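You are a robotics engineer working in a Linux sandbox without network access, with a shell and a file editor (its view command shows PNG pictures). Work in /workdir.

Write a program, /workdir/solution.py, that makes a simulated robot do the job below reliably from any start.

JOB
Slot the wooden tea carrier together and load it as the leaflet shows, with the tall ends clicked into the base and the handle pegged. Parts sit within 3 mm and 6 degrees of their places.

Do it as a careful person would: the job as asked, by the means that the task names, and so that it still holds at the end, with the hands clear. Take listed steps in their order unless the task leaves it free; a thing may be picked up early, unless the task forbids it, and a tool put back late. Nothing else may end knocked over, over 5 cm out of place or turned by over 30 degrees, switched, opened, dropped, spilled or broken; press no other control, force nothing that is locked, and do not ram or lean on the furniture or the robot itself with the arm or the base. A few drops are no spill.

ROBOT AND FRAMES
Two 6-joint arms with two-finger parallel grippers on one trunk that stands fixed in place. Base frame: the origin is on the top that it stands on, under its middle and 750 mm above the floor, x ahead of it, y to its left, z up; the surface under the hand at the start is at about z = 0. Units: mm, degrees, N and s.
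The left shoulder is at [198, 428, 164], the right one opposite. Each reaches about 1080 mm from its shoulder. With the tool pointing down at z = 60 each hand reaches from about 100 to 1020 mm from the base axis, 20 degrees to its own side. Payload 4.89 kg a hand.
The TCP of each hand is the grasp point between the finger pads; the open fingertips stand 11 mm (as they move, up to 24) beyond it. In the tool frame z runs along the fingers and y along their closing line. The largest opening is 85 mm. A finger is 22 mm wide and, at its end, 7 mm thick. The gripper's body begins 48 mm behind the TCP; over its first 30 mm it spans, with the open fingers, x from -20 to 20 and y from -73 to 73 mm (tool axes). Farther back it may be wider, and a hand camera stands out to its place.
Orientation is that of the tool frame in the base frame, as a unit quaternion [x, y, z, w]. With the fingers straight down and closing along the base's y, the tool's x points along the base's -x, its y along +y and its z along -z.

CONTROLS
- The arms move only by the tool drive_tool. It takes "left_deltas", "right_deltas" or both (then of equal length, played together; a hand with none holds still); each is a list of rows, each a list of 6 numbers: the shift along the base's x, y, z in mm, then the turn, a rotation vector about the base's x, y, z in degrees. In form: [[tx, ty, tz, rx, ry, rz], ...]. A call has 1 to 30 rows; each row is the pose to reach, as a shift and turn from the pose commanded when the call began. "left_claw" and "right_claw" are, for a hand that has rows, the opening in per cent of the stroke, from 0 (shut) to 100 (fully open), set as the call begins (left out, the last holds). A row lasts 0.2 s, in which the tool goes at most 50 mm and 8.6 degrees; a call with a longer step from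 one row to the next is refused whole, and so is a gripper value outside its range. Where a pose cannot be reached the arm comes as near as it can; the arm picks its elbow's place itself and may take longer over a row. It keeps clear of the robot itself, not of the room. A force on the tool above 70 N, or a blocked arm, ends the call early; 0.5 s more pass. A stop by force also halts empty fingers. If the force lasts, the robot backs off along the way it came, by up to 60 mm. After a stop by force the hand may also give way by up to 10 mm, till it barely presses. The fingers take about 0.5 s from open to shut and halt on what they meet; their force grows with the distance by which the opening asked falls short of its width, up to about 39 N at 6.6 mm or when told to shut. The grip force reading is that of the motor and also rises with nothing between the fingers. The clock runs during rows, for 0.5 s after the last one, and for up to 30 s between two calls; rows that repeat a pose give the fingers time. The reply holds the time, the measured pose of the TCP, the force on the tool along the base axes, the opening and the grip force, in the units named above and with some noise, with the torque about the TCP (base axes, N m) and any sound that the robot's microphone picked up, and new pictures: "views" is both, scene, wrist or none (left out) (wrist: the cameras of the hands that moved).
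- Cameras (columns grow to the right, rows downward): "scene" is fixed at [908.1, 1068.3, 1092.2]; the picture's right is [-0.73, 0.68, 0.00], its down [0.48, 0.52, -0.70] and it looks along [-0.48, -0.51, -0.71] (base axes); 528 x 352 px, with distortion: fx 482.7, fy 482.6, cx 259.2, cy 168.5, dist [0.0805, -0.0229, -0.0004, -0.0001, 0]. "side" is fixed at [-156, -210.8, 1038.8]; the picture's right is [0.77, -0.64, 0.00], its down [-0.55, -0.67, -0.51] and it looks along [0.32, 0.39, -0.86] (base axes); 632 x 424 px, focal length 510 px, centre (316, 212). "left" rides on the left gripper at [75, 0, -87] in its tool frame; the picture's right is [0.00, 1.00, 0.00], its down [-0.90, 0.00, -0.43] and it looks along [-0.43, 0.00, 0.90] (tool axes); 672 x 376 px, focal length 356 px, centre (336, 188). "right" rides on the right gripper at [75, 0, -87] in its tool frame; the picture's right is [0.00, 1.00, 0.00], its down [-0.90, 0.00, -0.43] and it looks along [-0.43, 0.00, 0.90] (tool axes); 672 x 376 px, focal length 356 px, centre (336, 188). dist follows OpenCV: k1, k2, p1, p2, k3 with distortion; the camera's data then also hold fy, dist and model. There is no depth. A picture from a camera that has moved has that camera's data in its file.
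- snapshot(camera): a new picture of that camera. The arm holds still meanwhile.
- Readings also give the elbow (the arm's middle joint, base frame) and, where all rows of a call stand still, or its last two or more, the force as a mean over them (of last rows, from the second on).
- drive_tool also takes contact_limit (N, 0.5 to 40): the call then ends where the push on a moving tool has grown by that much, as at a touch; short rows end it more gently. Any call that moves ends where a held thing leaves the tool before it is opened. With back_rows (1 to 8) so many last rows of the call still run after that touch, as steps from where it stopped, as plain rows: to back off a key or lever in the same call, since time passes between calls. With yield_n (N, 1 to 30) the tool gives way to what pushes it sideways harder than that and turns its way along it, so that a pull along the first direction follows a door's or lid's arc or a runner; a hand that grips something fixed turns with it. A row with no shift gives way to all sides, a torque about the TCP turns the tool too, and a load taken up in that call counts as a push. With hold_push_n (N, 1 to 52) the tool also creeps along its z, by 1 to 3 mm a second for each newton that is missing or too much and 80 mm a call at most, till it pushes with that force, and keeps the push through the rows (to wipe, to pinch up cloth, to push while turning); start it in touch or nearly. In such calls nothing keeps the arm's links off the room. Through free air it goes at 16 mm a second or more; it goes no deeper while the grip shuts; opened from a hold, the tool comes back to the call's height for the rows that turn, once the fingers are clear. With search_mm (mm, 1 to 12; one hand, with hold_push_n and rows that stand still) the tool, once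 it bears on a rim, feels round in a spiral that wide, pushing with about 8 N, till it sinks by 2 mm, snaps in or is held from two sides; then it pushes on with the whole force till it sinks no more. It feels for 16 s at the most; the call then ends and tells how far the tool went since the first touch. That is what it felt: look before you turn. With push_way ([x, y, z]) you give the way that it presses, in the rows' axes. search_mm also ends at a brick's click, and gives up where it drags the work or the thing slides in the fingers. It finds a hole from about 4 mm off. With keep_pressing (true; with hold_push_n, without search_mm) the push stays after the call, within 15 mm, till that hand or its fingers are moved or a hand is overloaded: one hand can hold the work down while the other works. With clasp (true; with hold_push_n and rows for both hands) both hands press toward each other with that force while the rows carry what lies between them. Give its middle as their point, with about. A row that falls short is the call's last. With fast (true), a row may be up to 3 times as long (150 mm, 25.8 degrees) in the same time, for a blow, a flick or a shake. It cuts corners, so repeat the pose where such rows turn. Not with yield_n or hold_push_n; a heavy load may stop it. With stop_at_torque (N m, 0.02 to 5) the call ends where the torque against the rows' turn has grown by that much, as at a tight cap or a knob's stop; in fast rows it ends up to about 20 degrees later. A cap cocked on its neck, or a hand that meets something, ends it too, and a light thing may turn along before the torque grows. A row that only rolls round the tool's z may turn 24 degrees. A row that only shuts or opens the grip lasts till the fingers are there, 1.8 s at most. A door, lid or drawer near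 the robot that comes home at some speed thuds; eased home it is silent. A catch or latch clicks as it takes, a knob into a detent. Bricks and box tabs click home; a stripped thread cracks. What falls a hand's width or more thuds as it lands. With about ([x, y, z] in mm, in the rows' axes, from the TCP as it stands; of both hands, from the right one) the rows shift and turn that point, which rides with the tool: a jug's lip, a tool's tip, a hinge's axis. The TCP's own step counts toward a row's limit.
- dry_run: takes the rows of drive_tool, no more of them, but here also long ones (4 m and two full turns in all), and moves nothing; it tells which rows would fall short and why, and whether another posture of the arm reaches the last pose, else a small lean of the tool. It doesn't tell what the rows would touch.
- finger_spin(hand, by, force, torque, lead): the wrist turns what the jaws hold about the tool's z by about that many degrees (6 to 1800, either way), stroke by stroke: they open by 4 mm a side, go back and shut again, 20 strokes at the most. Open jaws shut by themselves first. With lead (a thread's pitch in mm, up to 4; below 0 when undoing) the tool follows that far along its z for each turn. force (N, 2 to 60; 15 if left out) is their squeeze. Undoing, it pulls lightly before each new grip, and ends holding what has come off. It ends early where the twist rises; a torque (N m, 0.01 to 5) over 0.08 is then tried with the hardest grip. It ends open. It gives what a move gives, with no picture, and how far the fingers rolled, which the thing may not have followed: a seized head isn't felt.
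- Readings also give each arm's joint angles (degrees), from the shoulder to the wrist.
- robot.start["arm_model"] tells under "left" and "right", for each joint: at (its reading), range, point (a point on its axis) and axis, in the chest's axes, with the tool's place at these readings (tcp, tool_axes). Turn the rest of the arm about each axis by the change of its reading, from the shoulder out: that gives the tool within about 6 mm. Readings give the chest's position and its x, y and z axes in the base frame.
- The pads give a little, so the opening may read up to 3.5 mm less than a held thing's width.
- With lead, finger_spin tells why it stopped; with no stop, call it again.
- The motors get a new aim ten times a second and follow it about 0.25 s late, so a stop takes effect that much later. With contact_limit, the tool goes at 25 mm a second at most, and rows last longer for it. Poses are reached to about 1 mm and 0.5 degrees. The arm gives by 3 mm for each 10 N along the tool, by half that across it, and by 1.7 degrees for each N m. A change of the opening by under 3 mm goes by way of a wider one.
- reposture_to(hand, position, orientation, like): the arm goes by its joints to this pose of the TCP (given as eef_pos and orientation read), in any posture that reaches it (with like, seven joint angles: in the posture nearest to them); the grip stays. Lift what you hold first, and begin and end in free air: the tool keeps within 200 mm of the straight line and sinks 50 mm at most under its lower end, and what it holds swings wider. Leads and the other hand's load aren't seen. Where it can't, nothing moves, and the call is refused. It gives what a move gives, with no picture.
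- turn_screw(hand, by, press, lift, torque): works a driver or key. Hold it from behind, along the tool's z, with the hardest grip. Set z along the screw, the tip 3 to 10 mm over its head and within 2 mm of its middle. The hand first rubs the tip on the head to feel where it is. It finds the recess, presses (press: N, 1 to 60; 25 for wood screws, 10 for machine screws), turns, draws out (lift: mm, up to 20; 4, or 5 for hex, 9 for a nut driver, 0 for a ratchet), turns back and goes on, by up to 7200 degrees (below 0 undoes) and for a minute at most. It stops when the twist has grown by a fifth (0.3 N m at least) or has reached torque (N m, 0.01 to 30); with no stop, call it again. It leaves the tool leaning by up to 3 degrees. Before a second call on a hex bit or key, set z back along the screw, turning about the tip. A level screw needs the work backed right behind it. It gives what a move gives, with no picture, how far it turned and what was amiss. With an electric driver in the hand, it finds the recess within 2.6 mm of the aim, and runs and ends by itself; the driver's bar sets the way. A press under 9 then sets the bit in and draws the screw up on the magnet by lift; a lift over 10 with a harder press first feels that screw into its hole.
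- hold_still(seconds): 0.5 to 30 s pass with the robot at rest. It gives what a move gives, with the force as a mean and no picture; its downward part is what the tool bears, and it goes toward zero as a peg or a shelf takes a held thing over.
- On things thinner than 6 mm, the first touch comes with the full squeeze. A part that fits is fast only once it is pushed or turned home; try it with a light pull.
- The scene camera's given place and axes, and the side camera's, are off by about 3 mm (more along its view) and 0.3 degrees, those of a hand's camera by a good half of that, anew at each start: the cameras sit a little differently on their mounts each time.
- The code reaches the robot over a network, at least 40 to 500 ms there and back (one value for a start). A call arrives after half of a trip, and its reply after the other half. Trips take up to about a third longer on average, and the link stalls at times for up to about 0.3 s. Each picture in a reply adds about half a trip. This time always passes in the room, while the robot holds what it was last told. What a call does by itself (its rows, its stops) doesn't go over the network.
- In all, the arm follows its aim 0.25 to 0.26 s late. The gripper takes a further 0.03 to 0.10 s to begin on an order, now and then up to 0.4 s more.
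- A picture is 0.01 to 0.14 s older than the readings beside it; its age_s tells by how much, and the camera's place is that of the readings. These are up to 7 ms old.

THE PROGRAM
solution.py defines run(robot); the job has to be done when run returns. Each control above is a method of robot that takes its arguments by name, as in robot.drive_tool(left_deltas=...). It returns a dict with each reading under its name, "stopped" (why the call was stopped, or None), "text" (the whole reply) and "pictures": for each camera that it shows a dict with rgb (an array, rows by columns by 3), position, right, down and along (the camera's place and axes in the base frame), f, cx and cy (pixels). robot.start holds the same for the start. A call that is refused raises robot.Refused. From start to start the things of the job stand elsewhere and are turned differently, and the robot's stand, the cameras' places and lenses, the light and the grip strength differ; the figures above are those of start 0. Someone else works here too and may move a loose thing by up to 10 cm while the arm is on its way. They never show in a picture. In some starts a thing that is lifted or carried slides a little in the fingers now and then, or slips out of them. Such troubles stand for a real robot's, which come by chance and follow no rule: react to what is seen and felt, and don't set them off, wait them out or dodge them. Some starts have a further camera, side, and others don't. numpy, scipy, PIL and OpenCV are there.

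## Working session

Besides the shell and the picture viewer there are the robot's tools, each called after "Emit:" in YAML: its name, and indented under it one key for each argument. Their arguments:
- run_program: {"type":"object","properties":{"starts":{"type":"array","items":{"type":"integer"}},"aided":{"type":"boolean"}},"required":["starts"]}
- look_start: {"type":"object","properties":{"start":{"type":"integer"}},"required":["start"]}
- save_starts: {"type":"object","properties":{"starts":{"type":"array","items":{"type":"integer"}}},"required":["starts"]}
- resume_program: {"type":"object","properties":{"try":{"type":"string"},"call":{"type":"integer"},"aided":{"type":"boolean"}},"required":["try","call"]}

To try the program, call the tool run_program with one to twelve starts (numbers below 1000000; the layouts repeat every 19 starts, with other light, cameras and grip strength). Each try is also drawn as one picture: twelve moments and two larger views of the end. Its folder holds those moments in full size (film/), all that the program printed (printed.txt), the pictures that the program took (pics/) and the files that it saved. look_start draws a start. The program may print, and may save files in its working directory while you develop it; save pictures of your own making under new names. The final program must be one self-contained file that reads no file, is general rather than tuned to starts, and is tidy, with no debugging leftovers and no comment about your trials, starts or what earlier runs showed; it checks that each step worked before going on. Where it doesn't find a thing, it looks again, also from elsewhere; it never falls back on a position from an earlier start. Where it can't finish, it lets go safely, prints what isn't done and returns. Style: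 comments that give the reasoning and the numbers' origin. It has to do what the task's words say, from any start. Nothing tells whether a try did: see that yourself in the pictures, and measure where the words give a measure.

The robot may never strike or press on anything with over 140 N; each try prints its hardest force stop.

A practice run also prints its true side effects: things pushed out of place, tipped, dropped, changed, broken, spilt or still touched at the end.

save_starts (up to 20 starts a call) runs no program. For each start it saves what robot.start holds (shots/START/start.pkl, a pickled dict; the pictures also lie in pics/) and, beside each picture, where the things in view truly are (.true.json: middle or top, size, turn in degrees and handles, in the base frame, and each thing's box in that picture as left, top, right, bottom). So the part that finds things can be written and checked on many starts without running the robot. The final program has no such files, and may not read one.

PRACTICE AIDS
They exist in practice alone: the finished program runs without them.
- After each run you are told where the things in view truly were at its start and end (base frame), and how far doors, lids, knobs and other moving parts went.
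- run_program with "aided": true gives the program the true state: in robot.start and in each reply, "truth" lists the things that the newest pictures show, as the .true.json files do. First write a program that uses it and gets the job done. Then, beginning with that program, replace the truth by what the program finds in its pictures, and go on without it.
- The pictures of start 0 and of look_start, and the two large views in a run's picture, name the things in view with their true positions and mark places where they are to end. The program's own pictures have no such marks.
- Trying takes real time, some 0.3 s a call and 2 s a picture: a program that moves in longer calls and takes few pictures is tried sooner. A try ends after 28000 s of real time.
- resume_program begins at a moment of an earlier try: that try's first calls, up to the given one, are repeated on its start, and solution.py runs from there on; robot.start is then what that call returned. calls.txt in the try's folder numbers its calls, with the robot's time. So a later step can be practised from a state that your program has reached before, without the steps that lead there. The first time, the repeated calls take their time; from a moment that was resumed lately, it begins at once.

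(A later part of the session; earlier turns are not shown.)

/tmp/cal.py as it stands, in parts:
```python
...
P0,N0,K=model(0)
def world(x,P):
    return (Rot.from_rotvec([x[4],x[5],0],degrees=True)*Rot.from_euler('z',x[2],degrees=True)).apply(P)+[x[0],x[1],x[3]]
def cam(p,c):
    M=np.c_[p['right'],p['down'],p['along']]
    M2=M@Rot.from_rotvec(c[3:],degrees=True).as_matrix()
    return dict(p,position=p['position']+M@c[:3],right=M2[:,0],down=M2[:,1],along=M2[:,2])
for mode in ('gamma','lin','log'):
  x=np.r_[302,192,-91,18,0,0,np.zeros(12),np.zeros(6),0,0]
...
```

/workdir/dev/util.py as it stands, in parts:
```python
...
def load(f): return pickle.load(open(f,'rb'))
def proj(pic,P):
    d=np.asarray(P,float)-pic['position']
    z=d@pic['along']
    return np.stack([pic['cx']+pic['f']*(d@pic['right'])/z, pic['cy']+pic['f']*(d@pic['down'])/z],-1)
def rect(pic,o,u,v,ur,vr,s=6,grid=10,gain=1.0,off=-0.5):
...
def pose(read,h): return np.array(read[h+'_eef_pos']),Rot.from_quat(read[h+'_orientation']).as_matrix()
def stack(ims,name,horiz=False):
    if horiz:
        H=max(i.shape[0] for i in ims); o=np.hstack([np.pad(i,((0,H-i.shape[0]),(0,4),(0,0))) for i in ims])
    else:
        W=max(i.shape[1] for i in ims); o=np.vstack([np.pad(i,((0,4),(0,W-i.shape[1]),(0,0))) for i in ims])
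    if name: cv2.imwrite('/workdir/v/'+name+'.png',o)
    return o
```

```bash
cd /workdir; cat >> /tmp/cal.py <<'EOF'
print('per view')
for f,p,h,(ok,m,n) in zip(files,pics,hand,obs):
    def r1(c): return ((proj(cam(p,c),world(x,(P0+N0*x[18+K][:,None])[ok]))-m)*n).sum(1)+x[24+h]
    s=least_squares(r1,x[6+6*h:12+6*h],loss='soft_l1',f_scale=.15)
    d=load(f); rd=d['read']; hn='left' if h==0 else 'right'; pp,M=pose(rd,hn)
    c=s.x; c2=cam(p,c)
    # shift of the picture's centre point on the base
    def hit(c): return c['position']+c['along']*(18-c['position'][2])/c['along'][2]
    print(f.split('/')[-1],c,'med %.2f'%np.median(np.abs(s.fun)),'hit',hit(c2)-hit(cam(p,x[6+6*h:12+6*h])),'age',p['age_s'],'campos in tool',M.T@(p['position']-pp))
EOF
sed -i "s/for mode in ('gamma','lin','log')/for mode in ('lin',)/" /tmp/cal.py; python3 /tmp/cal.py
```

```text
lin base [302.36 192.75 -90.9   17.67   0.07   0.01] 
 L [-0.55  0.41  0.78  0.14  0.1   0.06] R [-0.42  4.33 -3.07  0.11  0.05 -0.03] 
 dims [-0.25 -0.18 -0.2  -0.17 -0.23 -0.23] bias [0.1  0.05] 
 med [0.16 0.29 0.24 0.14 0.17 0.4  0.07 0.07 0.17 0.21 0.22 0.26 0.23 0.99 0.21 0.26 0.56 0.17]
per view
cal_left10.pkl [-0.17  0.53  0.76  0.14  0.01  0.05] med 0.05 hit [ 0.05 -0.12  0.  ] age 0.095 campos in tool [ 75.73   0.59 -87.65]
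cal_left11.pkl [-0.51  0.43  0.59  0.09  0.1   0.07] med 0.06 hit [-0.08 -0.28  0.  ] age 0.116 campos in tool [ 75.74  -0.26 -87.39]
cal_left12.pkl [ 0.09 -0.13  0.69  0.08  0.05  0.06] med 0.08 hit [ 0.42 -0.18  0.  ] age 0.11 campos in tool [ 75.18  -0.57 -88.42]
cal_left13.pkl [-0.06  0.37  0.76  0.13  0.01 -0.  ] med 0.13 hit [ 0.01 -0.03  0.  ] age 0.108 campos in tool [ 75.85  -0.04 -88.01]
cal_left14.pkl [-0.21  0.13  0.77  0.16  0.05  0.04] med 0.08 hit [-0.45  0.11  0.  ] age 0.094 campos in tool [ 74.68   0.41 -87.93]
cal_left15.pkl [-0.92  0.05  0.81  0.16  0.16  0.08] med 0.06 hit [-0.28 -0.4   0.  ] age 0.113 campos in tool [ 74.58   0.29 -87.94]
cal_left16.pkl [-1.49  0.52  0.81  0.17  0.24  0.04] med 0.06 hit [ 0.1  -0.09  0.  ] age 0.103 campos in tool [ 75.32   0.2  -87.9 ]
cal_left17.pkl [-0.42  0.41  0.73  0.16  0.06  0.05] med 0.05 hit [-0.07  0.02  0.  ] age 0.099 campos in tool [ 75.73   0.52 -87.62]
cal_left9.pkl [-0.73  1.75  0.83  0.36  0.11  0.05] med 0.16 hit [ 0.21 -0.11  0.  ] age 0.092 campos in tool [ 75.29   0.69 -87.9 ]
cal_right0.pkl [-0.02  2.87 -3.28 -0.11  0.01 -0.02] med 0.16 hit [-0.31  0.17  0.  ] age 0.097 campos in tool [ 74.84   0.12 -86.01]
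cal_right1.pkl [-0.67  3.02 -3.31 -0.15  0.06  0.01] med 0.04 hit [ 0.15 -0.23  0.  ] age 0.095 campos in tool [ 75.05   0.   -86.  ]
cal_right2.pkl [-1.4   2.65 -3.33 -0.2   0.08 -0.01] med 0.14 hit [ 0.87 -0.06  0.  ] age 0.086 campos in tool [ 74.83   0.46 -86.08]
cal_right3.pkl [-1.32  2.55 -3.21 -0.21  0.09 -0.  ] med 0.14 hit [ 0.75 -0.13  0.  ] age 0.105 campos in tool [ 74.83   0.42 -85.93]
cal_right4.pkl [-0.82  3.21 -2.37 -0.24 -0.02  0.04] med 0.13 hit [0.77 0.76 0.  ] age 0.099 campos in tool [ 75.73  -0.03 -86.1 ]
cal_right5.pkl [ 0.31  3.56 -2.7  -0.08 -0.06 -0.01] med 0.09 hit [ 0.33  0.14 -0.  ] age 0.111 campos in tool [ 75.38  -0.31 -86.28]
cal_right6.pkl [ 0.21  2.55 -3.24 -0.15 -0.09 -0.04] med 0.06 hit [-0.39  0.23  0.  ] age 0.103 campos in tool [ 75.39  -0.32 -85.99]
cal_right7.pkl [ 0.53  2.2  -3.49 -0.13 -0.1  -0.01] med 0.04 hit [-0.31  0.66  0.  ] age 0.107 campos in tool [ 74.88  -0.37 -85.55]
cal_right8.pkl [-0.21  3.41 -2.72 -0.07  0.03  0.02] med 0.07 hit [-0.26 -0.03  0.  ] age 0.113 campos in tool [ 75.27  -0.16 -86.26]
```

```bash
cd /workdir; cat >> /tmp/cal.py <<'EOF'
print('per hand')
for hh in (0,1):
    def rh(y,per=False):
        r=[((proj(cam(p,y[6:12]),world(y,(P0+N0*x[18+K][:,None])[ok]))-m)*n).sum(1)+y[12] for p,h,(ok,m,n) in zip(pics,hand,obs) if h==hh]
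        return r if per else np.concatenate(r)
    y=least_squares(rh,np.r_[x[:6],x[6+6*hh:12+6*hh],0],loss='soft_l1',f_scale=.15).x
    print(y,np.array([np.median(np.abs(r)) for r in rh(y,True)]))
EOF
python3 /tmp/cal.py | tail -3; python3 -c "
import pickle
d=pickle.load(open('runs/005_start0/cal_left9.pkl','rb')); print({k:v for k,v in d['pic'].items() if k!='rgb'}); print(d['read'].keys())"; cat runs/005_start0/pics/$(ls runs/005_start0/pics | grep json | tail -1)
```

```text
per hand
[302.37 192.94 -91.06  18.3    0.05  -0.09  -0.18   0.27   0.15   0.11   0.05   0.21   0.1 ] [0.06 0.08 0.1  0.17 0.17 0.09 0.08 0.06 0.16]
[302.13 192.14 -90.78  16.27   0.05  -0.08  -0.33   2.14  -1.76  -0.19  -0.05  -0.13   0.05] [0.15 0.09 0.14 0.14 0.16 0.12 0.11 0.11 0.14]
{'position': array([302.5, 193.2, 318.6]), 'right': array([2.1e-03, 1.0e+00, 5.0e-04]), 'down': array([ 1.    , -0.0021,  0.0035]), 'along': array([ 3.5e-03,  5.0e-04, -1.0e+00]), 'f': 356.2, 'cx': 336.0, 'cy': 188.0, 'age_s': 0.092}
dict_keys(['stopped', 'text', 'time_s', 'left_eef_pos', 'left_orientation', 'left_force', 'left_wrist_torque', 'left_finger_gap', 'left_grip_force', 'left_joint angles', 'left_elbow', 'right_eef_pos', 'right_orientation', 'right_force', 'right_wrist_torque', 'right_finger_gap', 'right_grip_force', 'right_joint angles', 'right_elbow', "left joints allow a turn about the tool's z of", 'chest position', 'chest axes'])
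{"position": [253.1, 221.0, 232.4], "right": [0.4974, 0.8675, -0.0007], "down": [0.8379, -0.4802, 0.2596], "along": [0.2248, -0.1297, -0.9657], "f": 356.2, "cx": 336.0, "cy": 188.0, "age_s": 0.099}
```

```bash
cd /workdir
cat > /tmp/tri.py <<'EOF'
import sys; sys.path.insert(0,'/workdir/dev')
from util import *
ims=[]
for i in (2,6,13,12):
    d=load(f'/workdir/shots/{i}/start.pkl'); p=d['pictures']['scene']
    print(i,p['position'],p.get('dist'))
    ims.append(rect(p,[0,0,0],[1,0,0],[0,0,1],(-260,140),(-60,760),s=1.0,grid=50,gain=1.8))
for i in (4,16):
    d=load(f'/workdir/shots/{i}/start.pkl'); p=d['pictures']['scene']
    ims.append(rect(p,[0,0,0],[0,1,0],[0,0,1],(-100,100),(-60,760),s=1.0,grid=50,gain=1.8))
stack(ims,'a',True)
for i in range(19):
    d=load(f'/workdir/shots/{i}/start.pkl'); print(i,d['pictures']['side']['position'],d['arm_model']['left']['point'][0],d['arm_model']['right']['point'][0],'dist' in d['pictures']['left'],d['pictures']['left']['f'],d['left_joint angles'],d['right_joint angles'])
EOF
python3 /tmp/tri.py
```

```text
2 [-581.7 1291.6 1111.1] [ 0.08 -0.02 -0.   -0.    0.  ]
6 [-162.3 -675.7  811.8] [ 0.08 -0.02 -0.   -0.    0.  ]
13 [-245.1 -476.5  887.9] [ 0.08 -0.02 -0.   -0.    0.  ]
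12 [ 336.8 -645.1  685.9] [ 0.08 -0.02 -0.   -0.    0.  ]
0 [-156.  -210.8 1038.8] [60.0, 420.0, 0.0] [60.0, -420.0, 0.0] False 356.2 [-93.2, -14.5, 0.0, 102.7, 88.3, 90.1, -93.2] [29.3, 21.7, 0.0, 70.4, 92.2, 90.0, 29.2]
1 [  15.8   75.3 1119.5] [60.0, 420.0, 0.0] [60.0, -420.0, 0.0] False 356.2 [24.1, 16.9, 0.0, 85.6, 102.5, 90.0, 24.1] [-11.9, -3.2, 0.0, 105.0, 101.8, 90.1, -11.9]
2 [-191.   765.3  743.1] [60.0, 420.0, 0.0] [60.0, -420.0, 0.0] False 356.2 [-19.8, 1.6, 0.0, 93.0, 94.6, 90.0, -19.8] [0.4, 14.6, 0.0, 84.4, 99.0, 90.0, 0.4]
3 [-97.4 936.5 772. ] [60.0, 420.0, 0.0] [60.0, -420.0, 0.0] False 356.2 [-45.8, -3.6, 0.0, 105.2, 101.5, 90.0, -45.8] [39.1, 5.4, 0.0, 86.0, 91.4, 90.0, 39.1]
4 [-1052.9 -1198.4  1515.8] [60.0, 420.0, 0.0] [60.0, -420.0, 0.0] False 356.2 [-13.3, 4.3, 0.0, 96.9, 101.2, 90.0, -13.3] [0.4, 14.7, 0.0, 84.7, 99.4, 90.0, 0.4]
5 [-1028.9 -2303.5  1227.6] [60.0, 420.0, 0.0] [60.0, -420.0, 0.0] False 356.2 [8.8, 10.7, 0.0, 83.4, 94.1, 90.0, 8.8] [0.4, 14.6, 0.0, 84.4, 99.0, 90.0, 0.4]
6 [-429.6 1418.8  853.2] [60.0, 420.0, 0.0] [60.0, -420.0, 0.0] False 356.2 [7.5, -2.2, 0.0, 95.3, 93.2, 90.0, 7.5] [0.4, 14.6, 0.0, 84.4, 99.0, 90.0, 0.4]
7 [ 871.2 1020.5  728.6] [60.0, 420.0, 0.0] [60.0, -420.0, 0.0] False 356.2 [-88.5, 2.0, 0.0, 95.4, 97.3, 90.0, -88.5] [39.4, 20.6, 0.0, 79.0, 99.6, 90.0, 39.4]
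8 [-446.2 1224.5  735.5] [60.0, 420.0, 0.0] [60.0, -420.0, 0.0] False 356.2 [-27.7, -23.7, 0.0, 112.8, 89.1, 90.0, -27.7] [42.3, 9.3, 0.0, 81.0, 90.4, 90.0, 42.3]
9 [ 752.8 -791.9 1571.3] [60.0, 420.0, 0.0] [60.0, -420.0, 0.0] False 356.2 [-27.6, 2.7, 0.0, 87.6, 90.3, 90.0, -27.6] [23.6, 15.6, 0.0, 82.8, 98.5, 90.0, 23.6]
10 [-694.5 1718.7  810.4] [60.0, 420.0, 0.0] [60.0, -420.0, 0.0] False 356.2 [-72.8, 7.3, 0.0, 86.5, 93.8, 90.0, -72.8] [35.2, 16.2, 0.0, 87.0, 103.3, 90.0, 35.2]
11 [-250.6  960.   810.6] [60.0, 420.0, 0.0] [60.0, -420.0, 0.0] False 356.2 [-72.4, -7.8, 0.0, 103.5, 95.6, 90.0, -72.4] [0.4, 14.6, 0.0, 84.4, 99.0, 90.0, 0.4]
12 [-168.  -239.1 1019. ] [60.0, 420.0, 0.0] [60.0, -420.0, 0.0] False 356.2 [-98.7, -19.5, 0.0, 107.5, 88.0, 90.0, -98.7] [41.5, 8.5, 0.0, 87.3, 95.9, 90.0, 41.5]
13 [ -24.7  151.8 1151.3] [60.0, 420.0, 0.0] [60.0, -420.0, 0.0] False 356.2 [2.5, -5.9, 0.0, 107.6, 101.7, 90.0, 2.5] [8.6, 16.1, 0.0, 85.7, 101.8, 90.0, 8.6]
14 [-571.5 1193.2  896.5] [60.0, 420.0, 0.0] [60.0, -420.0, 0.0] False 356.2 [-76.3, -14.9, 0.0, 106.0, 91.2, 90.1, -76.3] [42.8, 10.4, 0.0, 87.7, 98.1, 90.0, 42.8]
15 [-595.5 -762.7 1431.2] [60.0, 420.0, 0.0] [60.0, -420.0, 0.0] False 356.2 [-92.4, -19.5, 0.0, 107.1, 87.4, 90.0, -92.4] [24.7, 16.3, 0.0, 74.4, 90.7, 90.0, 24.7]
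16 [-536.  1328.2 1356.3] [60.0, 420.0, 0.0] [60.0, -420.0, 0.0] False 356.2 [-35.8, -19.4, 0.0, 108.0, 88.7, 90.0, -35.8] [0.4, 14.6, 0.0, 84.4, 99.0, 90.0, 0.4]
17 [-442.4 -960.7  874.9] [60.0, 420.0, 0.0] [60.0, -420.0, 0.0] False 356.2 [8.8, -0.9, 0.0, 92.5, 91.6, 90.0, 8.8] [1.7, 2.4, 0.0, 101.6, 104.0, 90.0, 1.7]
18 [ -63.7   24.5 1059. ] [60.0, 420.0, 0.0] [60.0, -420.0, 0.0] False 356.2 [-23.7, -13.5, 0.0, 116.6, 103.1, 90.0, -23.7] [28.8, 21.1, 0.0, 69.8, 91.0, 90.0, 28.8]
```

View /workdir/v/a.png

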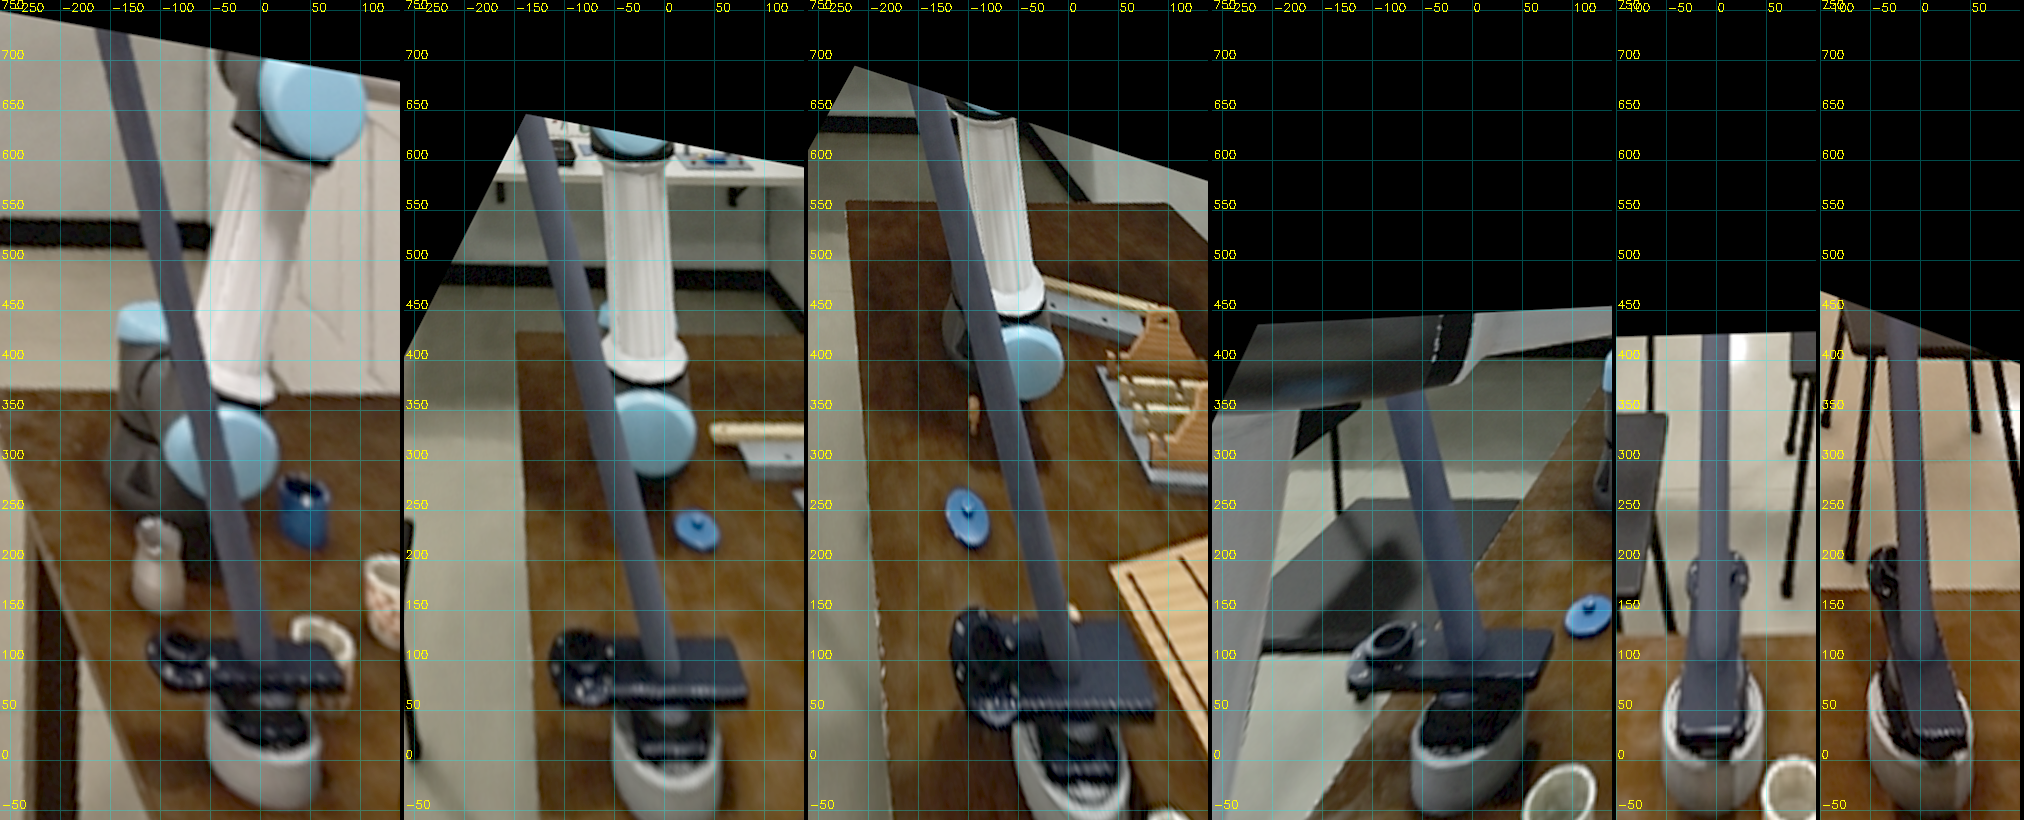

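```bash
cd /workdir
cat > /tmp/a.py <<'EOF'
import sys; sys.path.insert(0,'/workdir/dev')
from util import *
p=load('/workdir/runs/002_start0/leaf0.pkl')['pic']
def ray(p,u,v): return p['along']+p['right']*(u-p['cx'])/p['f']+p['down']*(v-p['cy'])/p['f']
def un(x,y): return 672-x/2,376-y/2
def hit(r,z): return p['position']+r*(z-p['position'][2])/r[2]
BL,BR=hit(ray(p,*un(216,730)),2),hit(ray(p,*un(961,694)),2)
print(BL,BR,np.linalg.norm(BL-BR))
u=(BL-BR)/np.linalg.norm(BL-BR); r=ray(p,*un(128,170)); t=((BL-p['position'])@u)/(r@u); TL=p['position']+t*r
print(TL,np.linalg.norm(TL-BL),np.degrees(np.arcsin((TL-BL)[2]/np.linalg.norm(TL-BL))))
ims=[]
for i in (0,1,3,4,8,9,11,14,16,18):
    d=load(f'/workdir/shots/{i}/start.pkl'); p=d['pictures']['scene']
    ims.append(rect(p,[0,0,0],[0,-1,0],[1,0,0],(-600,400),(380,900),s=.55,grid=100,gain=1.5))
stack([stack(ims[i:i+3],None,True) for i in range(0,9,3)],'a')
EOF
python3 /tmp/a.py
```

```text
[487.53 506.21   2.  ] [506.52  87.06   2.  ] 419.58667225308915
[638.42 513.05 260.97] 299.79576742478406 59.74785736172116
```

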